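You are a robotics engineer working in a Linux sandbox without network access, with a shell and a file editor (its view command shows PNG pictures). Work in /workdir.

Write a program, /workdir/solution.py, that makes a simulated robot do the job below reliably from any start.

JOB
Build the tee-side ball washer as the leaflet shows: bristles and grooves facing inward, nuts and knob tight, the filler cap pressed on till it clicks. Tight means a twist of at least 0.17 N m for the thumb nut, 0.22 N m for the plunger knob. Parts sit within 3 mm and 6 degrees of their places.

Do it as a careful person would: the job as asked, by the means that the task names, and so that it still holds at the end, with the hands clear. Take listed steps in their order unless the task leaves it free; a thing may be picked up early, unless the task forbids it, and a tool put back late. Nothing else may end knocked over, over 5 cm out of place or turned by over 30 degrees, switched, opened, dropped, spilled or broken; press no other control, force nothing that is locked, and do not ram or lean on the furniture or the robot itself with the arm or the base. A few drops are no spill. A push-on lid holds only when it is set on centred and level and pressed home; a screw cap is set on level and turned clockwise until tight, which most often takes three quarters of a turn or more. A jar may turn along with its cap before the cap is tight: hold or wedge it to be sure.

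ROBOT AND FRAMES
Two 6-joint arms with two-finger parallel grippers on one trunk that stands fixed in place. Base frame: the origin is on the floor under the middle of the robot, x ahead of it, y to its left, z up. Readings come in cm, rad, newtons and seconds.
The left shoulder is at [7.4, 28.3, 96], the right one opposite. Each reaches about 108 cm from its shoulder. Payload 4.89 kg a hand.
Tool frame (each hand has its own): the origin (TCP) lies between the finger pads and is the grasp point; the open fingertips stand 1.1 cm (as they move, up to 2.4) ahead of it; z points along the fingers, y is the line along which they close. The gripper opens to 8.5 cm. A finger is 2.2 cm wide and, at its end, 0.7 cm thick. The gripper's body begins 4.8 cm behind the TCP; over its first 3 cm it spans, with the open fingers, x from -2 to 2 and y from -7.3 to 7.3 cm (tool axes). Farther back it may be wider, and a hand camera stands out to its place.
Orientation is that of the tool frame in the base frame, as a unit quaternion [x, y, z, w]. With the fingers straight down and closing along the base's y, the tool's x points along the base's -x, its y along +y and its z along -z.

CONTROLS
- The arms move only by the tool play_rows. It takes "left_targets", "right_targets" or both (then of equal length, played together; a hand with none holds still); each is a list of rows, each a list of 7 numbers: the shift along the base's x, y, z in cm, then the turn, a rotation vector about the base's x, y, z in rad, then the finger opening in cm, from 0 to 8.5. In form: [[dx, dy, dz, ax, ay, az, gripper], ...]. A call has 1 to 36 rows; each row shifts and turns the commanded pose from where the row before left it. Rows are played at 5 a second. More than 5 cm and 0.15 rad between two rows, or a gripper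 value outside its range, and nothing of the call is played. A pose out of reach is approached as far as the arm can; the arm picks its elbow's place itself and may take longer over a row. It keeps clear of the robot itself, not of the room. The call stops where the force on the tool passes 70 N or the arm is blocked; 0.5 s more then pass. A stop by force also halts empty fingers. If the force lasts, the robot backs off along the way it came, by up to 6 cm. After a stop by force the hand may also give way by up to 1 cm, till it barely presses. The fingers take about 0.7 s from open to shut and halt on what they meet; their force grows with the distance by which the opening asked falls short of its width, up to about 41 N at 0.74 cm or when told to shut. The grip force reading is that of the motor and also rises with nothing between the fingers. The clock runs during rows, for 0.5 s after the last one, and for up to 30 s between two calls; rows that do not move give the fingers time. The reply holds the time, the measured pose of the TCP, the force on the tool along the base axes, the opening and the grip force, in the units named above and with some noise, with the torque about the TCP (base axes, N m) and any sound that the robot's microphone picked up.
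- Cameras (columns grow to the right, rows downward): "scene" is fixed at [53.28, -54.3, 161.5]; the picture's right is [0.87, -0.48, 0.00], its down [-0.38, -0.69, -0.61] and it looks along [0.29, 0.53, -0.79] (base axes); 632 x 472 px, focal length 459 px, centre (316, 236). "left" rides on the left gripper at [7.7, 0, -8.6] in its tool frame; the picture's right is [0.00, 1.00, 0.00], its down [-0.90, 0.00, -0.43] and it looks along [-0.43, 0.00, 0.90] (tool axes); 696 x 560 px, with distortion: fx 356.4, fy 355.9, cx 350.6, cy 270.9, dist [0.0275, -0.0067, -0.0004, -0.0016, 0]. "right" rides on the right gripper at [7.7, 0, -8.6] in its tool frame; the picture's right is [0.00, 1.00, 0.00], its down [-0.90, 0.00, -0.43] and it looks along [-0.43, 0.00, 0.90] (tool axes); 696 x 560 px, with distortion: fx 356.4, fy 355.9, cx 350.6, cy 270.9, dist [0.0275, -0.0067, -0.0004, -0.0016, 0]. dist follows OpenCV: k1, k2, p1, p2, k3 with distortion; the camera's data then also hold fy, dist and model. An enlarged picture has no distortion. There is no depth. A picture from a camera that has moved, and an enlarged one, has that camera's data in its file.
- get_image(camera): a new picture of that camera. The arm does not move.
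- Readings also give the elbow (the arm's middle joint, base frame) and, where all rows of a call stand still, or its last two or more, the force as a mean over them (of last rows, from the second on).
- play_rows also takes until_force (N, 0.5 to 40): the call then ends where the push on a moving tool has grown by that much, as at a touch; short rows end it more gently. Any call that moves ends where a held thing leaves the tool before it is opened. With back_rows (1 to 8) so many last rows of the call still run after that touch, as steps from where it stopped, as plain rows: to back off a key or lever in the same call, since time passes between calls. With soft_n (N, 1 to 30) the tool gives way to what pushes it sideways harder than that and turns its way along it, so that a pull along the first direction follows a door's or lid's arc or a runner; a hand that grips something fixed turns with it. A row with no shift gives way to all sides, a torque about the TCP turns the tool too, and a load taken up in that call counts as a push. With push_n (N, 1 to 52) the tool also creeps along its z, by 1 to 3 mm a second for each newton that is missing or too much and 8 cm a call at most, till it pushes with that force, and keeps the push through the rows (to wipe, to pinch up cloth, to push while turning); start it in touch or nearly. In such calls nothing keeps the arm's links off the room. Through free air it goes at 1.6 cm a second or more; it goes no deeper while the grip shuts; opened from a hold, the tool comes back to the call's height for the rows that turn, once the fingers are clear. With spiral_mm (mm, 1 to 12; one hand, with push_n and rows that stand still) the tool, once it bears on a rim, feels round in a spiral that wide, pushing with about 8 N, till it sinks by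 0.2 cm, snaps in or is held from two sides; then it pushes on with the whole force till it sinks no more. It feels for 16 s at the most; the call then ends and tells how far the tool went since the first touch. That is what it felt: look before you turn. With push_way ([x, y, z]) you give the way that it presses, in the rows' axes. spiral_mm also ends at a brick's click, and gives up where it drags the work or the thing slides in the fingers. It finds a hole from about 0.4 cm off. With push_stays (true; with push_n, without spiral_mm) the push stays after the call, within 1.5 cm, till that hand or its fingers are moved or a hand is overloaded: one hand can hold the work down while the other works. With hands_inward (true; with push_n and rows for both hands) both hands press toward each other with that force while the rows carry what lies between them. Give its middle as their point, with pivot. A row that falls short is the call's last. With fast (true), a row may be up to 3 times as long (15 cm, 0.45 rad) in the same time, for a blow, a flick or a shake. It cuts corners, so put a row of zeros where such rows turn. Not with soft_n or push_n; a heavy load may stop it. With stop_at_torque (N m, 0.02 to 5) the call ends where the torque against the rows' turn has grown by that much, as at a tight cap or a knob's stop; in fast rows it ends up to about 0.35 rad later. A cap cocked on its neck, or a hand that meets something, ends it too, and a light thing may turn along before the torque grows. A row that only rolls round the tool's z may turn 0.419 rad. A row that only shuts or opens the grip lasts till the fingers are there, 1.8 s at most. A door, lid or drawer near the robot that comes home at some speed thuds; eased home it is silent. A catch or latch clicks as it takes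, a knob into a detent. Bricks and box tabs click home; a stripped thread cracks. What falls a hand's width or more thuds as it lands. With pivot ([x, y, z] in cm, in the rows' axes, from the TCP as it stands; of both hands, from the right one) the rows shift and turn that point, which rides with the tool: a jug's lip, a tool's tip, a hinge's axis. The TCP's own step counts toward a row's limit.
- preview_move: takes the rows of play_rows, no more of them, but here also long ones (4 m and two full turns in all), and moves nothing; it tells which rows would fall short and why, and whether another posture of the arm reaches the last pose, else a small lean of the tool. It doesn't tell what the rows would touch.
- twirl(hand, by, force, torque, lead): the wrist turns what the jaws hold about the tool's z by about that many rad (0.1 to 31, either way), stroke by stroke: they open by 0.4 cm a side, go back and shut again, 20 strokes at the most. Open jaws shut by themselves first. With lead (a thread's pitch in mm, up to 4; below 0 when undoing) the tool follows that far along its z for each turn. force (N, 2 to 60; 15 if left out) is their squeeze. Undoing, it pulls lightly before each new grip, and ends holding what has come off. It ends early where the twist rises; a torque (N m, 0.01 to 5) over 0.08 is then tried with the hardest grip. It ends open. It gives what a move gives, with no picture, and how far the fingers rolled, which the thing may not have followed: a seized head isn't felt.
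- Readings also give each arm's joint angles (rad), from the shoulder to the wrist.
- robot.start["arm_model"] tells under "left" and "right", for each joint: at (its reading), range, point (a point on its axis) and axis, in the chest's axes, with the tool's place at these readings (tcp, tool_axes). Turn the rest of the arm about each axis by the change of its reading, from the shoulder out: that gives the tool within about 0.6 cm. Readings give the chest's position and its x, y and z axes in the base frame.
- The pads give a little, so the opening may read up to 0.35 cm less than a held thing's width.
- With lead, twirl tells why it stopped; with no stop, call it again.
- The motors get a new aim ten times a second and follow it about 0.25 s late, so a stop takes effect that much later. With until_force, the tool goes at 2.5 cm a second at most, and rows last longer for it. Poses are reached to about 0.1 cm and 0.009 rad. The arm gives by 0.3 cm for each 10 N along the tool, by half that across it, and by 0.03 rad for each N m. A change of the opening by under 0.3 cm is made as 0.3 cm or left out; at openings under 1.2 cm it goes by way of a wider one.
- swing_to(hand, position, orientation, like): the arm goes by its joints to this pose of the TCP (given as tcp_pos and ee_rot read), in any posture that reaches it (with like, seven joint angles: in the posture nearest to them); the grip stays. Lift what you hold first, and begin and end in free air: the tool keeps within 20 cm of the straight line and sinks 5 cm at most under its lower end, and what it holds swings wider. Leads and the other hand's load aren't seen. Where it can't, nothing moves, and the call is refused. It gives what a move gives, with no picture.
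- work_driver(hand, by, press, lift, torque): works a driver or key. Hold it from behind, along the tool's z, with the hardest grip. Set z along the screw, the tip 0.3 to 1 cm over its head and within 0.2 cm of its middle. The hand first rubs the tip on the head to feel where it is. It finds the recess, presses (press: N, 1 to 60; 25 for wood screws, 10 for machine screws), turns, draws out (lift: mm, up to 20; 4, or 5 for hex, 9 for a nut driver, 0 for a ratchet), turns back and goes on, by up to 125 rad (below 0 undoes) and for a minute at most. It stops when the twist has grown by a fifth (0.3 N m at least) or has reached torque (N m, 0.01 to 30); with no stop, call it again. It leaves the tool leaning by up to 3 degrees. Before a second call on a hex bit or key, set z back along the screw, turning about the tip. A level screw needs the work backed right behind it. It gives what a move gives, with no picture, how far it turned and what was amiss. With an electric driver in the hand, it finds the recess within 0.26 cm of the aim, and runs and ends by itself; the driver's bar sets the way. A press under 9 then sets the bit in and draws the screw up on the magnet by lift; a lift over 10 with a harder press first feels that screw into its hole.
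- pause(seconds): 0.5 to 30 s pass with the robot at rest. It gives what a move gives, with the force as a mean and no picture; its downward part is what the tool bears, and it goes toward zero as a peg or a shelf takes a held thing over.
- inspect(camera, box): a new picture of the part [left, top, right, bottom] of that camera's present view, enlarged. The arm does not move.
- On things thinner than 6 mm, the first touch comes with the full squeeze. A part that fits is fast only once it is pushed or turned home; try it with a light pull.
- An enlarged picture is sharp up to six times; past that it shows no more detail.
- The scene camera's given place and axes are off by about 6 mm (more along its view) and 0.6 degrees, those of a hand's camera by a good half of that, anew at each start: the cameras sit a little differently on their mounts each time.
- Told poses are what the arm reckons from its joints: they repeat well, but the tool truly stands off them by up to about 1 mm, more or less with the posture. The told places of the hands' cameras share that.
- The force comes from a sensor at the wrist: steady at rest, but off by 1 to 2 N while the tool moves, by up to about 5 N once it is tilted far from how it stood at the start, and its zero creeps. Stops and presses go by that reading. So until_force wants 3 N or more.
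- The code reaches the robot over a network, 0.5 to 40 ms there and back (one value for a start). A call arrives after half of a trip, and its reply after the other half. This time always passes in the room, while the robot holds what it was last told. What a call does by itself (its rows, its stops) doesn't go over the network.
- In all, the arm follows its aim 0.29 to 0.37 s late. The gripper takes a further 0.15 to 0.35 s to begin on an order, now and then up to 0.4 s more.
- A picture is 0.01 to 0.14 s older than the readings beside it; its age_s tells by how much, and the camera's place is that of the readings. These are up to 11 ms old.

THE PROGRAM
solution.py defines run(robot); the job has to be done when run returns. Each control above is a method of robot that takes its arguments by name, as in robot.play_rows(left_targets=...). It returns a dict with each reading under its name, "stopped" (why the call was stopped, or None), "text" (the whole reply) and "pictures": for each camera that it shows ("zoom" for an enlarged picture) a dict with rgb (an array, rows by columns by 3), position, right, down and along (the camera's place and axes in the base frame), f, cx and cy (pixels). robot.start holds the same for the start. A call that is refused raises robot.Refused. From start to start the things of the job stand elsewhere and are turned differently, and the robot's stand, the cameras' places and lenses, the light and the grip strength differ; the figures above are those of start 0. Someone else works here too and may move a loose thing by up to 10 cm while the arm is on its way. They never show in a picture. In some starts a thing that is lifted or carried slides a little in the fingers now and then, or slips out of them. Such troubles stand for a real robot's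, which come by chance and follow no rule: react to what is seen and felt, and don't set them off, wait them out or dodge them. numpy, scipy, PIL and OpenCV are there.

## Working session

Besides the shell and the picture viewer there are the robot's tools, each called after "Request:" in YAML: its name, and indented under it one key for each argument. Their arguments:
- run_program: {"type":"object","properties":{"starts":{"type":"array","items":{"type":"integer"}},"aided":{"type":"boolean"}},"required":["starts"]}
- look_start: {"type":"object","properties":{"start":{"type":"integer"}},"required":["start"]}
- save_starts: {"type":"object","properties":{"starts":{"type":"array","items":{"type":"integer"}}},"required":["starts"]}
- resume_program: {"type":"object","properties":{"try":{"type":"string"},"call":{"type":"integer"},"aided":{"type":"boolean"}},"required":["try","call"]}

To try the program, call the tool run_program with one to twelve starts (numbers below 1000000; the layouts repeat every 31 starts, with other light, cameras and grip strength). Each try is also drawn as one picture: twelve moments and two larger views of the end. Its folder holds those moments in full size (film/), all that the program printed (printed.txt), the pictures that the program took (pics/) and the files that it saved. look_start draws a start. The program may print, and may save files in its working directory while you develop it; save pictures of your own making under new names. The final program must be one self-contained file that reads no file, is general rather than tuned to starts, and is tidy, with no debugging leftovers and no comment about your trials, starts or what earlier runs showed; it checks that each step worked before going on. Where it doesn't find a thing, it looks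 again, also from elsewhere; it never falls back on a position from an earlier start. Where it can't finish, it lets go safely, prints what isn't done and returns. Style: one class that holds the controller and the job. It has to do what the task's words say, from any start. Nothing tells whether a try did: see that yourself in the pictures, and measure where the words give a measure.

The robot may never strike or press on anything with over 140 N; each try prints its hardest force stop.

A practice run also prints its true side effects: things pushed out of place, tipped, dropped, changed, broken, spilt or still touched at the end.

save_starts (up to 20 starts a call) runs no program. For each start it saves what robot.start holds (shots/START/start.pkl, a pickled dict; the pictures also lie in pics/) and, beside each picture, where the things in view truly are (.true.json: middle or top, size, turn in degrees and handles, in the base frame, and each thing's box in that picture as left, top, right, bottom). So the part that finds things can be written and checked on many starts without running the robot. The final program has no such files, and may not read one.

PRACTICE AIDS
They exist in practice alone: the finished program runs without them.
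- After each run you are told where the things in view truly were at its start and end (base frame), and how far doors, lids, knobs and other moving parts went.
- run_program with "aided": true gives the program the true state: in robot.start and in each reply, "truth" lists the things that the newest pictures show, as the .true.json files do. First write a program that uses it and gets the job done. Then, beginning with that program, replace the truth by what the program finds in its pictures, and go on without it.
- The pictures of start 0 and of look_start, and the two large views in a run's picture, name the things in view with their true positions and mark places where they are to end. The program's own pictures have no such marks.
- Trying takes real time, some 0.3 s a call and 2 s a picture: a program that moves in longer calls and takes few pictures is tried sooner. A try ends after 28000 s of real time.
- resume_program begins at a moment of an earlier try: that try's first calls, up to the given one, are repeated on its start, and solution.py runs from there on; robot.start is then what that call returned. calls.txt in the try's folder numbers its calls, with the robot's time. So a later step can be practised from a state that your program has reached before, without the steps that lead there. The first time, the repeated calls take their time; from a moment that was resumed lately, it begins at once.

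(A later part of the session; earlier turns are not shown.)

View /workdir/pics/m.png

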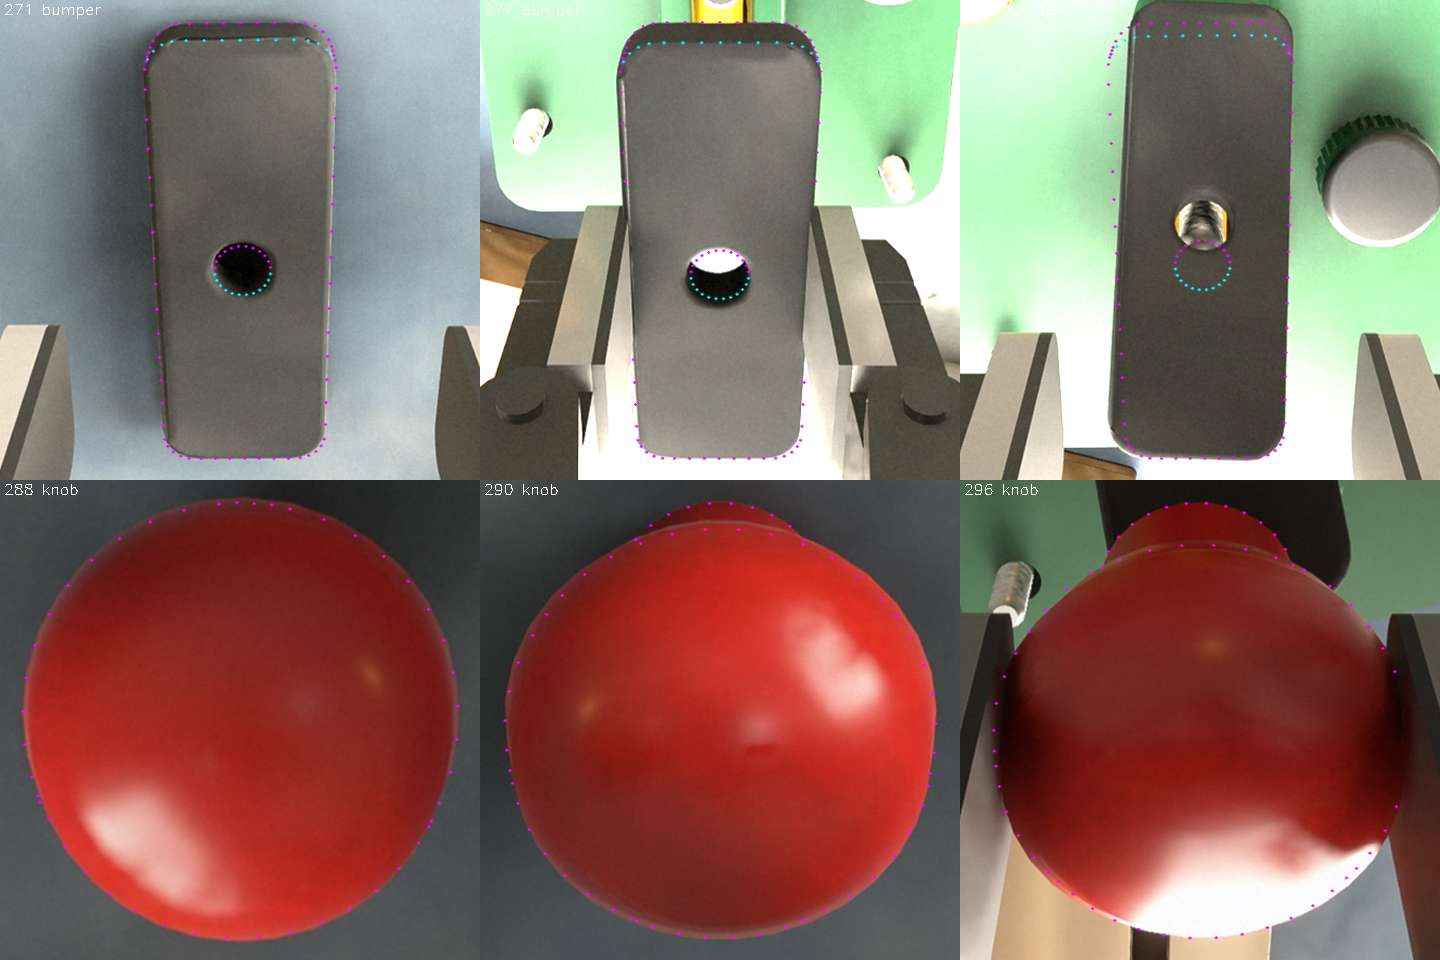

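```bash
cd /workdir; wc -l src/*.py dev/*.py; cat src/a_geometry.py
```

```text
   316 src/a_geometry.py
   161 src/b_vision.py
   260 src/c_find.py
   124 src/d_arm.py
   155 src/e_plan.py
   289 src/m_core.py
   258 src/n_job.py
    42 dev/base0.py
    56 dev/fit0.py
    57 dev/lib.py
    18 dev/mont.py
    34 dev/sift_cal.py
    11 dev/t1.py
    28 dev/t2.py
    13 dev/t3.py
    20 dev/t4.py
    16 dev/t5.py
    49 dev/t6.py
     7 dev/t7.py
    85 dev/tail.py
     7 dev/truth.py
    16 dev/u1.py
    36 dev/u2.py
     8 dev/u3.py
    14 dev/u4.py
    13 dev/v1.py
    17 dev/v10.py
     4 dev/v11.py
     7 dev/v12.py
    15 dev/v2.py
     7 dev/v3.py
     7 dev/v4.py
     9 dev/v5.py
    34 dev/v6.py
    11 dev/v7.py
    13 dev/v8.py
     6 dev/v9.py
    43 dev/vis.py
    16 dev/x1.py
    20 dev/x2.py
    21 dev/x3.py
    35 dev/x4.py
     5 dev/x_survey.py
  2363 total
"""Builds the tee-side ball washer.

Every part has a small solid model. The hand cameras find a part by its colour, a fit of the
model's edges gives its pose, and a planner picks a grasp that suits both the place where the
part lies and the place where it belongs. Lengths are in cm, poses are 4 x 4 matrices.
"""
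from types import SimpleNamespace as Record

import cv2
import numpy as np
from scipy.ndimage import gaussian_filter1d
from scipy.spatial import ConvexHull
from scipy.spatial.transform import Rotation

X, Y, Z = np.eye(3)
BENCH = 74.0                                    # height of the bench top


# ---------------------------------------------------------------- poses

def pose(at=(0, 0, 0), turn=(0, 0, 0)):
    """A pose from a place and a rotation vector or matrix."""
    T = np.eye(4)
    T[:3, :3] = turn if np.ndim(turn) == 2 else cv2.Rodrigues(np.array(turn, float))[0]
    T[:3, 3] = at
    return T


def level(x, y, z, degrees=0.0):
    return pose((x, y, z), Z * np.radians(degrees))


def unit(v):
    return v / (np.linalg.norm(v, axis=-1, keepdims=True) + 1e-12)


def frame(at, z, y):
    """The pose with this z axis and its y axis as near as can be to y."""
    z = unit(np.array(z, float))
    x = unit(np.cross(y, z))
    return pose(at, np.array([x, np.cross(z, x), z]).T)


def inverse(T):
    return pose(-T[:3, 3] @ T[:3, :3], T[:3, :3].T)


def apply(T, points):
    return np.asarray(points, float) @ T[:3, :3].T + T[:3, 3]


def shifted(T, by):
    return pose(T[:3, 3] + by, T[:3, :3])


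def turned(T, turn, about):
    R = pose(turn=turn)[:3, :3]
    return pose(about + R @ (T[:3, 3] - about), R @ T[:3, :3])


def turn_between(A, B):
    return Rotation.from_matrix(B[:3, :3] @ A[:3, :3].T).as_rotvec()


def angle(a, b):
    return float(np.degrees(np.arccos(np.clip(unit(a) @ unit(b), -1, 1))))


def swing(a, b):
    """The shortest turn that takes direction a to direction b."""
    return unit(np.cross(a, b)) * np.radians(angle(a, b))


def yaw_of(T):
    return float(np.degrees(np.arctan2(T[1, 0], T[0, 0])))


# ---------------------------------------------------------------- solid models

def oblong(hx, hy, r=0.0, at=(0, 0)):
    """A rectangle with round corners, counter-clockwise."""
    points = []
    for k, (sx, sy) in enumerate(((1, 1), (-1, 1), (-1, -1), (1, -1))):
        for a in (k + np.linspace(0, 1, 6 if r else 1)) * np.pi / 2:
            points.append((sx * (hx - r) + r * np.cos(a), sy * (hy - r) + r * np.sin(a)))
    return np.array(points) + at


def circle(r, at=(0, 0), sides=24):
    a = np.arange(sides) * 2 * np.pi / sides
    return np.c_[np.cos(a), np.sin(a)] * r * (1 + 3.3 / sides ** 2) + at


def ring(outline, z):
    return np.c_[outline, np.full(len(outline), z)]


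def edge_samples(a, b, normal_1, normal_2, step):
    """Points along the edges a-b, each with its direction and the normals of both faces."""
    rows = [np.zeros((0, 4, 3))]
    for p, q, m, n in zip(a, b, np.broadcast_to(normal_1, a.shape), np.broadcast_to(normal_2, a.shape)):
        count = int(np.clip(round(np.linalg.norm(q - p) / step), 1, 14))
        rows.append([[p + (q - p) * (i + 0.5) / count, unit(q - p), m, n] for i in range(count)])
    return np.concatenate(rows)


def convex(corners):
    hull = ConvexHull(corners)
    middle = corners.mean(0)
    return Record(corners=corners[hull.vertices], planes=np.unique(hull.equations.round(6), axis=0),
                  middle=middle, radius=np.linalg.norm(corners - middle, axis=1).max())


def skin(solid, step=0.4):
    """Points on the surface of a convex solid."""
    low, high = solid.corners.min(0), solid.corners.max(0)
    axes = [np.linspace(a, b, int((b - a) / step) + 2) for a, b in zip(low, high)]
    grid = np.stack(np.meshgrid(*axes), -1).reshape(-1, 3)
    depth = grid @ solid.planes[:, :3].T + solid.planes[:, 3]
    outside, nearest = depth.max(1), solid.planes[depth.argmax(1), :3]
    near = (outside > -0.5 * step) & (outside < 0.6 * step)
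    return (grid - outside[:, None] * nearest)[near]


def loft(rings, step, ends=(True, True), colour=None, solid=True):
    """A body through rings that rise one above the other."""
    rings = np.array(rings, float)
    onward = np.roll(rings, -1, 1)
    walls = unit(np.cross(onward[:-1] - rings[:-1], rings[1:] - rings[:-1]))
    faces = [-Z, *walls, Z]
    edges = [edge_samples(rings[i], onward[i], faces[i], faces[i + 1], step)
             for i in range(0 if ends[0] else 1, len(rings) - (0 if ends[1] else 1))]
    edges += [edge_samples(rings[i], rings[i + 1], np.roll(wall, 1, 0), wall, step)
              for i, wall in enumerate(walls)]
    solids = [convex(rings.reshape(-1, 3))] if solid else []
    for each in solids:
        each.colour = colour
    return Record(edges=np.concatenate(edges), solids=solids)


def prism(outline, z0, z1, step, **options):
    return loft([ring(outline, z0), ring(outline, z1)], step, **options)


def lathe(profile, step, at=(0, 0), sides=24, **options):
    return loft([ring(circle(r, at, sides), z) for r, z in profile], step, **options)


def filler(outline, z0, z1, colour=None):
    """A solid without edges of its own."""
    return Record(edges=np.zeros((0, 4, 3)), solids=prism(outline, z0, z1, 9, colour=colour).solids)


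def mouth(outline, z, facing, step):
    """The rim of a hole in a face that looks up (facing 1) or down (-1)."""
    a = ring(outline, z)
    b = np.roll(a, -1, 0)
    return Record(edges=edge_samples(a, b, facing * Z, unit(np.cross(Z, b - a)), step), solids=[])


def moved(piece, T):
    edges = piece.edges @ T[:3, :3].T
    edges[:, 0] += T[:3, 3]
    solids = [convex(apply(T, solid.corners)) for solid in piece.solids]
    for new, old in zip(solids, piece.solids):
        new.colour = old.colour
    return Record(edges=edges, solids=solids)


def model(*pieces):
    solids = [solid for piece in pieces for solid in piece.solids]
    corners = np.concatenate([solid.corners for solid in solids])
    low, high = corners.min(0), corners.max(0)
    cloud = np.concatenate([skin(solid) for solid in solids])
    return Record(edges=np.concatenate([piece.edges for piece in pieces]), solids=solids, corners=corners,
                  middle=(low + high) / 2, half=(high - low) / 2, cloud=cloud,
                  radius=np.linalg.norm(corners - (low + high) / 2, axis=1).max())


def mirrored(quarter):
    """A whole outline from its part in the first quadrant."""
    quarter = np.array(quarter, float)
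    half = np.r_[quarter, quarter[::-1] * (-1, 1)]
    return np.r_[half, -half]


FLOOR, FLANGE, STUD_TOP = 1.4, 11.8, 15.1       # heights in the tub
STUDS = ((4.42, 4.37), (-4.42, 4.37), (-5.72, -4.26), (5.72, -4.26))
NECK = (0.0, -3.57)
PLATE = oblong(6.8, 5.45, 1.0)
CAVITY = mirrored([(4.28, 1.18), (2.54, 1.18), (2.54, 0.78), (2.27, 0.78), (2.27, 2.72), (2.53, 2.72),
                   (2.53, 3.54), (0.19, 3.54), (0.19, 2.72), (0.44, 2.72), (0.44, 2.42)])
RAIL = np.array([(0.8, 1.1), (-0.8, 1.1), (-0.8, 0.575), (-0.3, 0.575), (-0.3, -0.575), (-0.8, -0.575),
                 (-0.8, -1.1), (0.8, -1.1)])
KNOB_HEAD = [(1.125, 1.7), (1.6, 2.0), (1.87, 2.4), (1.94, 2.8), (1.85, 3.25), (1.55, 3.7), (0.95, 4.1)]

MODELS = {
    'tub': model(
        prism(oblong(7.5, 6.0, 1.0), 0, 1.0, 0.8, colour='green'),
        filler(oblong(4.9, 4.05, 0.8), 1.0, 11.0, 'green'),
        prism(PLATE, 11.0, FLANGE, 0.4, colour='green'),
        mouth(CAVITY, FLANGE, 1, 0.4),
        *[lathe([(0.3, FLANGE), (0.3, 15.0), (0.22, STUD_TOP)], 0.25, at, 12, ends=(False, True))
          for at in STUDS]),
    'block': model(prism(oblong(11.0, 7.5, 0.5), 0, 4.0, 0.6, colour='wood')),
    'strip': model(
        prism(oblong(1.1, 0.35), 0, 11.6, 0.1, colour='blue'),
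        filler(oblong(0.75, 0.75, at=(0, -1.1)), 0.3, 9.6)),
    'rail': model(
        prism(RAIL, 0, 11.6, 0.15, solid=False),
        filler(oblong(0.55, 1.1, at=(0.25, 0)), 0, 11.6, 'white'),
        *[filler(oblong(0.25, 0.2625, at=(-0.55, y)), 0, 11.6, 'white') for y in (-0.8375, 0.8375)]),
    'paddle': model(
        loft([ring(oblong(3.0, 0.5), 0), ring(oblong(3.0, 0.5), 13.7), ring(oblong(2.8, 0.3), 14.1)], 0.15,
             colour='yellow'),
        *[moved(mouth(circle(2.2, (0, 4.8)), 0.5 * side, side, 0.5), pose(turn=X * np.pi / 2))
          for side in (1, -1)],
        lathe([(0.4, 14.1), (0.4, 16.2), (0.3, 16.3)], 0.25, sides=12, ends=(False, True))),
    'gasket': model(
        prism(PLATE, 0, 0.4, 0.4, solid=False),
        *[mouth(oblong(4.46, 3.67), z, facing, 0.4) for z, facing in ((0, -1), (0.4, 1))],
        *[mouth(circle(0.38, at, 16), z, facing, 0.4) for at in STUDS for z, facing in ((0, -1), (0.4, 1))],
        *[filler(oblong(1.17, 5.45, 1.0, (x, 0)), 0, 0.4, 'red') for x in (-5.63, 5.63)],
        *[filler(oblong(5.8, 0.895, at=(0, y)), 0, 0.4, 'red') for y in (-4.565, 4.565)]),
    'cover': model(
        prism(PLATE, 0, 1.6, 0.4, colour='green'),
        prism(oblong(3.79, 1.3, 0.4), 1.6, 3.2, 0.4, ends=(False, True), colour='green'),
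        mouth(oblong(3.15, 0.62), 3.2, 1, 0.4),
        lathe([(0.8, 1.6), (0.8, 2.29)], 0.4, NECK, ends=(False, True), colour='green'),
        mouth(circle(0.59, NECK), 2.29, 1, 0.4),
        *[mouth(circle(0.37, at), 1.6, 1, 0.4) for at in STUDS]),
    'nut': model(
        lathe([(0.7, 0), (0.7, 0.2)], 0.2, sides=32, ends=(True, False), colour='brass'),
        lathe([(1.14, 0.2), (1.14, 1.08)], 0.15, sides=40, colour='brass'),
        mouth(circle(0.34), 1.08, 1, 0.2), mouth(circle(0.34), 0, -1, 0.2)),
    'cap': model(
        lathe([(1.175, 0), (1.175, 1.13), (1.13, 1.25), (1.0, 1.3)], 0.2, sides=40, colour='black'),
        mouth(circle(0.82), 0, -1, 0.2)),
    'bumper': model(
        prism(oblong(3.8, 1.4, 0.5), 0, 0.9, 0.25, colour='black'),
        mouth(circle(0.45), 0.9, 1, 0.2), mouth(circle(0.45), 0, -1, 0.2)),
    'knob': model(
        lathe([(1.125, 0), (1.125, 1.7)], 0.2, sides=32, ends=(True, False), colour='red'),
        lathe(KNOB_HEAD, 0.3, sides=40, ends=(False, True), colour='red'),
        mouth(circle(0.44), 0, -1, 0.2)),
}
RACKED = ([('strip', level(x, 4.25, 0.6)) for x in (7.5, 2.5, -2.5, -7.5)]
          + [('rail', level(x, -4.0, 0.6)) for x in (-4.05, -8.55)] + [('paddle', level(5.0, -4.0, 0.6))])
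MODELS['rack'] = model(MODELS['block'], *[moved(MODELS[kind], T) for kind, T in RACKED])


# ---------------------------------------------------------------- the parts and their places

def tipped(*degrees, axes=(X,)):
    return [pose(turn=axis * np.radians(d)) for d in degrees for axis in axes]


def lying(*rolls):
    return [pose(turn=X * np.pi / 2) @ level(0, 0, 0, roll) for roll in rolls]


def grip(at, across, width, depth, cost=0.0):
    """The pads close along across on the point at, their tips up to depth beyond it."""
    return Record(at=np.array(at, float), across=across, width=width, depth=depth, cost=cost)


def part(name, colour, seen_at, rests=tipped(0), leans=(), twins=(), alike=(), round=False, grips=(),
         entry=0.0, drop=0.0, lean=0.0):
    """What the job knows of a kind of thing.

    seen_at: the height of its top as it lies; rests: the attitudes in which it can lie; leans: further tips
    when it leans on something; twins: half turns that keep its outline but not its details; alike: half
    turns that change nothing; entry: the height in the tub at which it meets its slot or stud; drop: how far
    above its seat it may be let go; lean: by how many degrees the tool may lean as it puts the part in.
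    """
    return Record(name=name, colour=colour, seen_at=seen_at, rests=rests, leans=leans, round=round, grips=grips,
                  twins=[0 * Z, *(np.pi * axis for axis in twins)], alike=[np.pi * axis for axis in alike],
                  entry=entry, drop=drop, lean=lean)


ASLANT = tipped(-30, -15, 15, 30)
PARTS = {
    'tub': part('tub', 'green', FLANGE, twins=[Z]),
    'rack': part('brush block', 'blue', 11.5),
    'strip': part('brush strip', 'blue', 0.8, lying(180, 0, 76, -76), ASLANT, entry=FLANGE, drop=6.0, lean=55,
                  grips=[grip((0, 0, 10.8), Y, 0.7, 0.8), grip((0, 0, 10.8), X, 2.2, 0.8, 1.0)]),
    'rail': part('guide rail', 'white', 1.4, lying(0, 90), ASLANT, [Z], [X], entry=FLANGE, drop=6.0, lean=55,
                 grips=[grip((0, 0, z), across, width, 0.8) for z in (10.8, 0.8)
                        for across, width in ((X, 1.6), (Y, 2.2))]),
    'paddle': part('paddle', 'yellow', 0.8, lying(0), ASLANT, [Y], [Z], entry=FLOOR + 11.6, drop=4.0, lean=55,
                   grips=[grip((0, 0, 12.9), Y, 1.0, 1.0), grip((0, 0, 12.9), X, 6.0, 1.0, 1.0)]),
    'gasket': part('gasket', 'red', 0.8, leans=tipped(-8, 8, axes=(X, Y)), twins=[Z], alike=[Y], entry=STUD_TOP,
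                   drop=2.0, lean=45,
                   grips=[grip((aside, side * 4.565, 0.2), Y, 1.79, 0.2, abs(aside) / 2)
                          for side in (1, -1) for aside in (0, -2.2, 2.2)]
                   + [grip((side * 5.64, aside, 0.2), X, 2.36, 0.2, 0.5 + abs(aside) / 2)
                      for side in (1, -1) for aside in (0, -1.8, 1.8)]),
    'cover': part('cover', 'green', 1.6, leans=tipped(-10, 10, axes=(X, Y)), twins=[Z], entry=STUD_TOP + 0.2,
                  lean=25, grips=[grip((0, 0, 2.5), Y, 2.6, 0.65), grip((0, 0, 2.5), X, 7.58, 0.65, 1.5)]),
    'nut': part('thumb nut', 'brass', 1.2, tipped(0, 90), tipped(15, 30, 60), [X], round=True, entry=STUD_TOP,
                grips=[grip((0, 0, 0.64), Y, 2.28, 0.38)]),
    'cap': part('filler cap', 'black', 1.3, tipped(0, 90), tipped(15, 30, 60), [X], round=True, entry=14.5,
                grips=[grip((0, 0, 0.75), Y, 2.4, 0.45)]),
    'bumper': part('bumper', 'black', 1.1, tipped(0, 90), tipped(-36, -18, 18, 36) + tipped(-14, 14, axes=(Y,)),
                   alike=[X, Y, Z], entry=FLOOR + 16.3, lean=12,
                   grips=[grip((x, 0, 0.45), Y, 2.8, 0.33, abs(x)) for x in (0, -1.2, 1.2, -2.4, 2.4)]
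                   + [grip((0, 0, 0.45), X, 7.6, 0.33, 2.0)]),
    'knob': part('knob', 'red', 2.8, tipped(0, 74, 180), tipped(-25, 25), round=True, entry=FLOOR + 16.3,
                 grips=[grip((0, 0, 2.8), Y, 3.88, 1.1)]),
}
STEPS = ([('strip', level(x, y, FLOOR, 0 if y > 0 else 180)) for y in (3.13, -3.13) for x in (1.36, -1.36)]
         + [('rail', level(3.42, 0, FLOOR)), ('rail', level(-3.42, 0, FLOOR, 180)), ('paddle', level(0, 0, FLOOR)),
            ('gasket', level(0, 0, FLANGE)), ('cover', level(0, 0, FLANGE + 0.4))]
         + [('nut', level(*STUDS[k], FLANGE + 2.0)) for k in (0, 2, 1, 3)]
         + [('cap', level(*NECK, FLANGE + 2.0)), ('bumper', level(0, 0, FLOOR + 14.1)),
            ('knob', level(0, 0, FLOOR + 15.0))])
```

```bash
cd /workdir; cat src/b_vision.py src/c_find.py
```

```text
# ---------------------------------------------------------------- pictures

ON_BENCH = (1, 1, 1e-4, 1e-5, 1e-5, 0.1)        # the spread of a thing that stands level on the bench
SWELL = 0.012                                   # how far outlines may seem to lie outside or inside
FINE = (0.25, 0.15, 0.1, 0.07, 0.05, 0.04)      # how far from the model an edge is sought, round by round


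def make_view(picture, mount):
    """A picture with its camera; mount.error is that camera's correction."""
    axes = np.array([picture['right'], picture['down'], picture['along']], float).T
    levels = [np.asarray(picture['rgb'], np.float32)]
    for _ in range(4):
        levels.append(cv2.pyrDown(levels[-1]))
    return Record(levels=levels, told=pose(picture['position'], Rotation.from_matrix(axes).as_matrix()),
                  mount=mount, f=np.array([picture['f'], picture.get('fy', picture['f'])], float),
                  centre=np.array([picture['cx'], picture['cy']]) - 0.5,
                  size=np.array(levels[0].shape[1::-1]), hidden=[], colours=None)


def camera_of(view):
    return view.told @ view.mount.error


def project(view, points):
    C = camera_of(view)
    q = (np.asarray(points, float) - C[:3, 3]) @ C[:3, :3]
    return q[..., :2] / np.maximum(q[..., 2:], 0.1) * view.f + view.centre


def rays(view, pixels):
    n = (np.asarray(pixels, float) - view.centre) / view.f
    return unit(np.concatenate([n, np.ones_like(n[..., :1])], -1) @ camera_of(view)[:3, :3].T)


def at_height(view, pixels, z):
    eye, d = camera_of(view)[:3, 3], rays(view, pixels)
    return eye + d * (z - eye[2]) / np.minimum(d[..., 2:], -1e-3)


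def sample(image, pixels):
    pixels = np.asarray(pixels, np.float32)
    return cv2.remap(image, pixels[..., 0], pixels[..., 1], cv2.INTER_LINEAR, borderMode=cv2.BORDER_REPLICATE)


def in_picture(view, pixels, border=3):
    return ((pixels > border) & (pixels < view.size - 1 - border)).all(-1)


def screened(points, eye, bodies):
    """Which points are hidden from the eye by the bodies: (solids, pose, margin) each."""
    hidden = np.zeros(len(points), bool)
    for solids, T, margin in bodies:
        start = (points - T[:3, 3]) @ T[:3, :3]
        way = (eye - T[:3, 3]) @ T[:3, :3] - start
        along = unit(way)
        for solid in solids:
            to = solid.middle - start
            aside = (to * to).sum(1) - np.maximum((to * along).sum(1), 0) ** 2
            near = np.flatnonzero((aside < (solid.radius + margin) ** 2) & ~hidden)
            if len(near):
                outside = start[near] @ solid.planes[:, :3].T + solid.planes[:, 3] - margin
                rate = way[near] @ solid.planes[:, :3].T
                cut = -outside / np.where(abs(rate) < 1e-9, 1e-9, rate)
                enter = np.where(rate <= -1e-9, cut, 0).max(1).clip(0)
                leave = np.where(rate > -1e-9, cut, 1).min(1).clip(None, 1)
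                hidden[near[enter < leave]] = True
    return hidden


def visible_edges(view, kind, T, others):
    """The model's edge samples that show in a view, and which of them are outlines."""
    shape, eye = MODELS[kind], camera_of(view)[:3, 3]
    edges = shape.edges
    to_eye = apply(inverse(T), eye) - edges[:, 0]
    front_1, front_2 = (to_eye * edges[:, 2]).sum(1) > 0, (to_eye * edges[:, 3]).sum(1) > 0
    outline = front_1 != front_2
    keep = outline | (front_1 & ((edges[:, 2] * edges[:, 3]).sum(1) < 0.6))
    edges, outline = edges[keep], outline[keep]
    points = apply(T, edges[:, 0])
    keep = in_picture(view, project(view, points))
    bodies = [(shape.solids, T, -0.025)] + view.hidden + [(MODELS[o.kind].solids, o.pose, 0.03) for o in others]
    keep[keep] = ~screened(points[keep], eye, bodies)
    return edges[keep], outline[keep]


def find_edges(view, points, directions, reach):
    """The strongest near edge across each sample: its pixel, its normal and its strength."""
    pixels = project(view, points)
    along = unit(project(view, points + 0.01 * directions) - pixels)
    normal = along[:, ::-1] * (-1, 1)
    scale = view.f[0] / np.linalg.norm(points.mean(0) - camera_of(view)[:3, 3])
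    reach = max(reach * scale, 2.0)
    octave = int(np.clip(np.log2(reach / 4), 0, 4))
    step = 0.5 * 2 ** octave
    count = int(reach / step) + 4
    across = np.arange(-count, count + 1) * step
    line = pixels[:, None] + across[None, :, None] * normal[:, None]
    profile = sum(sample(view.levels[octave], (line + k * step * along[:, None]) / 2 ** octave)
                  for k in (-3, 0, 3)) / 3
    slope = np.linalg.norm(gaussian_filter1d(profile, 1.4, axis=1, order=1), axis=2)
    peak = np.zeros_like(slope, bool)
    peak[:, 1:-1] = (slope[:, 1:-1] >= slope[:, :-2]) & (slope[:, 1:-1] > slope[:, 2:])
    merit = np.sqrt(slope) * peak * np.exp(-0.5 * (across / reach) ** 2) * (abs(across) <= reach)
    best, rows = merit.argmax(1).clip(1, len(across) - 2), np.arange(len(points))
    a, b, c = (slope[rows, best + k] for k in (-1, 0, 1))
    offset = across[best] + step * np.clip(0.5 * (a - c) / (a - 2 * b + c - 1e-9), -1, 1)
    return pixels + offset[:, None] * normal, along, b * (merit[rows, best] > 0), 1 / scale


def fit(views, kind, T, spread, reaches, others=(), axes=np.eye(3), pivot=None, mount=None):
    """Fits a model's edges to the views.

    spread tells how far the pose may be off: three shifts and three turns, in the given axes and about
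    the pivot. With a mount, that camera's correction is fitted too. The result has the pose, the share
    of the model's edges that were found, and their number.
    """
    T = T.copy()
    centre = MODELS[kind].middle if pivot is None else apply(inverse(T), pivot)
    stiffness = 1 / np.square(np.r_[spread, SWELL, [0.4] * 3, [0.008] * 3][:13 if mount else 7])
    gone = np.zeros(len(stiffness))
    for reach in reaches:
        about, slopes, gaps, noise, strong, chosen = apply(T, centre), [], [], [], [], []
        for view in views:
            edges, outline = visible_edges(view, kind, T, others)
            if reach > 0.08:
                edges, outline = edges[outline], outline[outline]
            if len(edges) < 4:
                continue
            points, C = apply(T, edges[:, 0]), camera_of(view)
            pixels, along, strength, pixel_size = find_edges(view, points, edges[:, 1] @ T[:3, :3].T, reach)
            normal = unit(np.cross(rays(view, pixels), rays(view, pixels + along)))
            outward = np.sign(((edges[:, 2] + edges[:, 3]) @ T[:3, :3].T * normal).sum(1)) * outline
            slope = [normal @ axes, np.cross(points - about, normal) @ axes, outward[:, None]]
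            if mount:
                slope += [-normal @ C[:3, :3], -np.cross(points - C[:3, 3], normal) @ C[:3, :3]]
            slopes.append(np.hstack(slope))
            gaps.append(((points - C[:3, 3]) * normal).sum(1))
            noise.append(np.full(len(points), 0.012 + 0.5 * pixel_size))
            strong.append(strength > 1.3)
            chosen.append(outline)
        if not slopes:
            return Record(pose=T, found=0.0, count=0, gap=1.0, evidence=0.0, creases=0.0)
        slopes, gaps, noise, strong, chosen = map(np.concatenate, (slopes, gaps, noise, strong, chosen))
        width, step = np.maximum(noise, reach / 4), np.zeros(len(gone))
        for _ in range(8):
            weight = strong * np.where(chosen, 1, 0.5) / (width ** 2 + (gaps + slopes @ step) ** 2) / 4
            step = -np.linalg.solve((slopes.T * weight) @ slopes + np.diag(stiffness),
                                    (slopes.T * weight) @ gaps + stiffness * gone)
        gone += step
        gone[6] = 0
        T = shifted(turned(T, axes @ step[3:6], about), axes @ step[:3])
        if mount:
            mount.error = mount.error @ pose(step[7:10], step[10:])
    left = abs(gaps + slopes @ step)
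    hit = strong & (left < 1.6 * noise)
    return Record(pose=T, found=float(hit[chosen].mean()) if chosen.any() else 0.0, count=int(chosen.sum()),
                  evidence=float((np.where(chosen, 1, 0.5) * (hit - 0.5)).sum() / len(views) / 60),
                  creases=float(hit[~chosen].mean()) if (~chosen).any() else 0.0,
                  gap=float(np.median(left[strong])) if strong.any() else 1.0)


# ---------------------------------------------------------------- finding things

BENCH_COLOUR = np.array([78.0, 92.0, 112.0])


def ramp(value, start, end):
    return np.clip((value - start) / (end - start), 0, 1)


def bench_colour(view):
    """The colour that the bench has in a wide view."""
    grid = np.stack(np.meshgrid(np.arange(64.0, 100), np.arange(-45.0, 50), BENCH), -1).reshape(-1, 3)
    pixels = project(view, grid)
    colours = sample(view.levels[1], pixels[in_picture(view, pixels)][None] / 2)[0]
    colour = np.median(colours, 0)
    for _ in range(3):
        off = np.log((colours + 8) / (colour + 8))
        colour = np.median(colours[np.ptp(off, axis=1) < np.percentile(np.ptp(off, axis=1), 60)], 0)
    return colour


def colours_of(view):
    """For each colour, how much each pixel has of it."""
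    if view.colours is None:
        image = cv2.GaussianBlur(view.levels[0], (0, 0), 0.9) * (BENCH_COLOUR / view.mount.bench) + 8
        r, g, b = np.log(image).astype(np.float32).transpose(2, 0, 1)
        red, blue, light = r - g, b - (r + g) / 2, np.maximum(np.maximum(r, g), b) - np.float32(np.log(120))
        green = ramp(red + 0.65 * blue, -0.1, -0.2) * ramp(blue, -0.35, -0.2) * ramp(red, -0.15, -0.25)
        scarlet = ramp(red + 0.3 * blue, 0.17, 0.3)
        warm = ramp(blue, 0.02, -0.1) * (1 - scarlet) * (1 - green)
        gold = np.maximum(ramp(red + 0.33 * blue, -0.01, -0.07) * ramp(blue, -0.08, -0.2), ramp(blue, -0.55, -0.75))
        plain = (1 - green) * (1 - scarlet) * (1 - warm)
        black = plain * ramp(light + 3 * blue, 0.12, -0.18) * ramp(light, -0.15, -0.35)
        white = (1 - green) * (1 - scarlet) * ramp(light - 2 * blue.clip(0), 0.0, 0.2) * ramp(blue, -0.2, -0.1) \
            * ramp(red, 0.07, 0.02)
        deep_blue = ramp(blue, 0.38, 0.5)
        view.colours = dict(green=green, red=scarlet, brass=warm * gold, yellow=warm * gold, black=black,
                            wood=warm * (1 - gold) * (1 - white), white=white, blue=deep_blue,
                            bench=plain * (1 - black) * (1 - white) * (1 - deep_blue) * ramp(blue, 0.08, 0.14))
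    return view.colours


def paint(canvas, to_pixels, solids, T):
    for solid in solids:
        outline = cv2.convexHull((to_pixels(apply(T, solid.corners)) * 16).astype(np.int32))
        cv2.fillConvexPoly(canvas, outline, 1, cv2.LINE_8, 4)
    return canvas


def blocked(view, others=()):
    """The pixels that the fingers or the other things take up."""
    canvas = np.zeros(view.size[::-1], np.uint8)
    for solids, T, _ in view.hidden + [(MODELS[o.kind].solids, o.pose, 0) for o in others]:
        if (apply(inverse(camera_of(view)) @ T, solids[0].corners)[:, 2] > 0.5).all():
            paint(canvas, lambda points: project(view, points).clip(-2000, 2000), solids, T)
    return cv2.dilate(canvas, np.ones((3, 3))) > 0


def contrast_template(mask, rim):
    """Weights that give the mean inside a mask less the mean in a band around it."""
    band = cv2.dilate(mask, cv2.getStructuringElement(cv2.MORPH_ELLIPSE, (2 * rim + 1,) * 2)) - mask
    return (mask / max(mask.sum(), 1) - band / max(band.sum(), 1)).astype(np.float32)


CELL, CORNER, CELLS = 0.2, np.array([48.0, -80.0]), (380, 800)      # the plan: rows along x, columns along y


def cell_place(cells):
    return CORNER + CELL * np.asarray(cells, float)


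def place_cell(points):
    return ((np.asarray(points)[..., :2] - CORNER) / CELL).round().astype(int).clip(0, np.array(CELLS) - 1)


def plan_map(views, colour, z, others=()):
    """The bench from above: how much of a colour the views see at height z."""
    total, count = np.zeros(CELLS, np.float32), np.zeros(CELLS, np.float32)
    for view in views:
        C = camera_of(view)
        lens = np.array([[view.f[0], 0, view.centre[0]], [0, view.f[1], view.centre[1]], [0, 0, 1]])
        H = lens @ C[:3, :3].T @ np.array([CELL * Y, CELL * X, (*CORNER, z) - C[:3, 3]]).T
        free = (~blocked(view, others)).astype(np.float32)
        layers = np.dstack([colours_of(view)[colour] * free, free])
        layers = cv2.warpPerspective(layers.astype(np.float32), H, CELLS[::-1],
                                     flags=cv2.INTER_LINEAR | cv2.WARP_INVERSE_MAP)
        total += layers[..., 0]
        count += layers[..., 1]
    return total / np.maximum(count, 0.5)


def largest_region(mask):
    """The convex hull of the largest patch of a mask, as a mask."""
    contours = cv2.findContours(mask.astype(np.uint8), cv2.RETR_EXTERNAL, cv2.CHAIN_APPROX_SIMPLE)[0]
    region = np.zeros(mask.shape, np.uint8)
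    if contours:
        cv2.fillConvexPoly(region, cv2.convexHull(max(contours, key=cv2.contourArea)), 1)
    return region > 0


def morph(mask, operation, size):
    shape = cv2.getStructuringElement(cv2.MORPH_ELLIPSE, (int(size / CELL) | 1,) * 2)
    return cv2.morphologyEx(mask.astype(np.uint8), operation, shape) > 0


def surroundings(views, others):
    """The usable bench top, and points on what stays put: the leaflet and the low wooden stands."""
    plain = plan_map(views, 'bench', BENCH, others) > 0.7
    (x0, y0), (x1, y1) = place_cell((68, -45)), place_cell((100, 50))
    rows = np.flatnonzero(morph(plain[:, y0:y1].mean(1, keepdims=True) > 0.3, cv2.MORPH_OPEN, 2.0))
    columns = np.flatnonzero(morph(plain[x0:x1].mean(0, keepdims=True) > 0.7, cv2.MORPH_OPEN, 2.0))
    bench = np.zeros(CELLS, bool)
    bench[rows.min(initial=x0):rows.max(initial=x1), columns.min(initial=y0):columns.max(initial=y1)] = True
    white = (plan_map(views, 'white', BENCH, others) > 0.45) & bench
    white[:place_cell((92, 0))[0]] = False
    leaflet = largest_region(morph(white, cv2.MORPH_CLOSE, 2.0))
    columns = np.flatnonzero(leaflet.any(0))[::4]
    foot = ring(cell_place(np.c_[leaflet.argmax(0)[columns], columns]), BENCH)
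    bench &= ~np.maximum.accumulate(leaflet, 0)
    wood = (plan_map(views, 'wood', BENCH + 1, others) > 0.55) & morph(bench, cv2.MORPH_ERODE, 1.5)
    wood = morph(wood, cv2.MORPH_OPEN, 0.6)
    count, labels = cv2.connectedComponents(wood.astype(np.uint8))
    wood &= (np.bincount(labels.ravel(), minlength=count) * CELL ** 2 > 2.0)[labels]
    board = largest_region(morph(wood, cv2.MORPH_OPEN, 4.0))
    if board.any():
        corners = cv2.boxPoints(cv2.minAreaRect(cv2.findNonZero(board.astype(np.uint8))))
        board = cv2.fillConvexPoly(np.zeros(CELLS, np.uint8), corners.round().astype(np.int32), 1) > 0
    cloud = [foot + (0.3 * h, 0, h) for h in np.arange(0, 32.0, 0.8)]
    for mask, height in ((board, 1.0), (wood & ~morph(board, cv2.MORPH_DILATE, 1.5), 1.2)):
        cells = np.argwhere(mask)
        rim = ~morph(mask, cv2.MORPH_ERODE, 0.6)[mask]
        cloud.append(ring(cell_place(cells[rim | (cells % 2 == 0).all(1)]), BENCH + height))
        cloud.append(ring(cell_place(cells[rim]), BENCH + height / 2))
    return Record(top=bench, cloud=np.concatenate(cloud))


def coloured(kind):
    return [solid for solid in MODELS[kind].solids if solid.colour == PARTS[kind].colour]


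def resting(kind, rotation, at):
    """The pose of a thing that lies on the bench, turned so, with its middle over a place."""
    shape = MODELS[kind]
    T = pose(turn=rotation[:3, :3])
    return shifted(T, np.r_[at[:2] - apply(T, shape.middle)[:2], BENCH - apply(T, shape.corners)[:, 2].min()])


def sightings(views, kind, area, others=()):
    """Likely poses of a kind of thing in the wide views, each with a score, the best first."""
    part, shape = PARTS[kind], MODELS[kind]
    plan = plan_map(views, part.colour, BENCH + part.seen_at, others)
    size = int((shape.radius + 1.5) / CELL)
    best, poses, which = np.full(CELLS, -1, np.float32), [], np.zeros(CELLS, int)
    for degrees in [0] if part.round else range(0, 360 if kind == 'rack' else 180, 6):
        poses.append(resting(kind, level(0, 0, 0, degrees) @ part.rests[0], np.zeros(2)))
        tops = [s for s in coloured(kind) if apply(poses[-1], s.corners)[:, 2].max() > BENCH + part.seen_at - 1.5]
        mask = paint(np.zeros((2 * size + 1,) * 2, np.uint8), lambda p: p[:, 1::-1] / CELL + size, tops, poses[-1])
        score = cv2.filter2D(plan, -1, contrast_template(mask, 4))
        which[score > best], best = len(poses) - 1, np.maximum(best, score)
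    best[~area] = -1
    found = []
    while len(found) < 8 and best.max() > 0.15:
        cell = np.unravel_index(best.argmax(), CELLS)
        found.append((float(best[cell]), shifted(poses[which[cell]], (*cell_place(cell), 0))))
        cv2.circle(best, (int(cell[1]), int(cell[0])), int(min(4, 1.6 * np.median(shape.half)) / CELL), -1, -1)
    return found


def silhouette_search(views, kind, near, slack, rotations, heights, others):
    """For each rotation, the pose near a place at which the thing's outline best fits its colour."""
    shape, solids = MODELS[kind], coloured(kind)
    cell = max(shape.radius / 28, 0.07)
    rim = max(2, int(0.45 / cell))
    size = int(1.25 * shape.radius / cell) + rim + 1
    span = np.arange(-slack, slack + 1e-6, max(cell, slack / 14))
    grid = np.stack(np.meshgrid(near[0] + span, near[1] + span, heights), -1).reshape(-1, 3)
    middle, crops = grid.mean(0), []
    for view in views:
        centre = project(view, middle)
        scale = cell * view.f[0] / (apply(inverse(camera_of(view)), middle)[2])
        if scale <= 0 or not in_picture(view, centre, -10):
            continue
        shifts = ((project(view, grid) - centre) / scale).round().astype(int)
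        reach = abs(shifts).max()
        amount = np.where(blocked(view, others), 0.4, colours_of(view)[PARTS[kind].colour]).astype(np.float32)
        warp = np.c_[np.eye(2) * scale, centre - (size + reach) * scale]
        crop = cv2.warpAffine(cv2.GaussianBlur(amount, (0, 0), 0.4 * scale), warp, (2 * (size + reach) + 1,) * 2,
                              flags=cv2.INTER_LINEAR | cv2.WARP_INVERSE_MAP, borderValue=0.4)
        crops.append((view, centre, scale, crop, shifts + reach))
    found = []
    for R in rotations if crops else ():
        T, score = shifted(R, middle - apply(R, shape.middle)), 0
        for view, centre, scale, crop, shifts in crops:
            mask = paint(np.zeros((2 * size + 1,) * 2, np.uint8),
                         lambda p: (project(view, p) - centre) / scale + size, solids, T)
            match = cv2.matchTemplate(crop, contrast_template(mask, rim), cv2.TM_CCORR)
            score = score + match[shifts[:, 1], shifts[:, 0]] / len(crops)
        bottom = grid[:, 2] - middle[2] + apply(T, shape.corners)[:, 2].min()
        score = score - 0.5 * (BENCH - 0.15 - bottom).clip(0)
        found.append((float(score.max()), shifted(T, grid[score.argmax()] - middle)))
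    return sorted(found, key=lambda item: -item[0])


def recognise(views, kind, guess, slack, others, tall=False, quick=False):
    """The pose of a loose thing near a guess, from two or more views; None if it isn't there."""
    part, shape = PARTS[kind], MODELS[kind]
    near = apply(guess, shape.middle)
    turns = [level(0, 0, 0, degrees) for degrees in range(0, 360, 15 if part.round else 5)]
    flat = [turn @ rest for rest in part.rests for turn in turns]
    leaning = [turn @ lean @ rest for rest in part.rests for lean in part.leans for turn in turns]
    results = []

    def refine(T, overlap, tilt, reaches):
        result = fit(views, kind, T, (0.5, 0.5, 0.5, tilt, tilt, 0.15), reaches + FINE, others)
        sunk = max(0.0, BENCH - 0.08 - apply(result.pose, shape.corners)[:, 2].min())
        result.merit = result.evidence - sunk + 0.3 * overlap + 0.05 * (tilt < 0.01) - 9 * (result.count < 15)
        result.overlap = overlap
        results.append(result)
        return result.pose

    for rotations in [flat] if quick else [flat, leaning]:
        rotations, chosen = distinct(kind, rotations), []
        lift = [apply(resting(kind, R, near), shape.middle)[2] for R in rotations] or [near[2]]
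        heights = np.arange(min(lift), max(lift) + (16.0 if tall else 1.3), 0.5 if tall else 0.25)
        for overlap, T in silhouette_search(views, kind, near, slack, rotations, heights, others):
            if overlap > 0.25 and len(chosen) < (1 if quick else 3) and all(apart(kind, T, U) > 12 for _, U in chosen):
                chosen.append((overlap, T))
        for overlap, T in chosen:
            for twin in part.twins:
                start = turned(T, T[:3, :3] @ twin, apply(T, shape.middle))
                refine(start, overlap, 0.15, (0.35,))
                if not quick and any(angle(T[2, :3], rest[2, :3]) < 1 for rest in part.rests):
                    refine(refine(start, overlap, 1e-4, (0.7, 0.5, 0.35)), overlap, 0.15, ())
        best = max(results, key=lambda result: result.merit, default=None)
        if best and best.found > 0.85 and best.overlap > 0.55:
            break
    return best if best and best.found > 0.6 and best.count >= 15 else None


def apart(kind, A, B):
    """The angle between two attitudes of a thing, not counting turns that leave its outline alike."""
    part = PARTS[kind]
    twins = [B[:3, :3] @ pose(turn=twin)[:3, :3] for twin in (*part.twins, *part.alike)]
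    if part.round:
        return min(angle(A[:3, 2], R[:, 2]) for R in twins)
    return min(np.degrees(np.arccos(np.clip(((A[:3, :3] * R).sum() - 1) / 2, -1, 1))) for R in twins)


def distinct(kind, rotations):
    """The rotations without those that give the same outline as an earlier one."""
    part, seen, kept = PARTS[kind], set(), []
    for R in rotations:
        forms = [R @ pose(turn=twin) for twin in (*part.twins, *part.alike)]
        keys = [tuple((form[:3, 2:3] if part.round else form[:3, :3]).round(2).ravel() + 0.0) for form in forms]
        if keys[0] not in seen:
            kept.append(R)
        seen.update(keys)
    return kept
```

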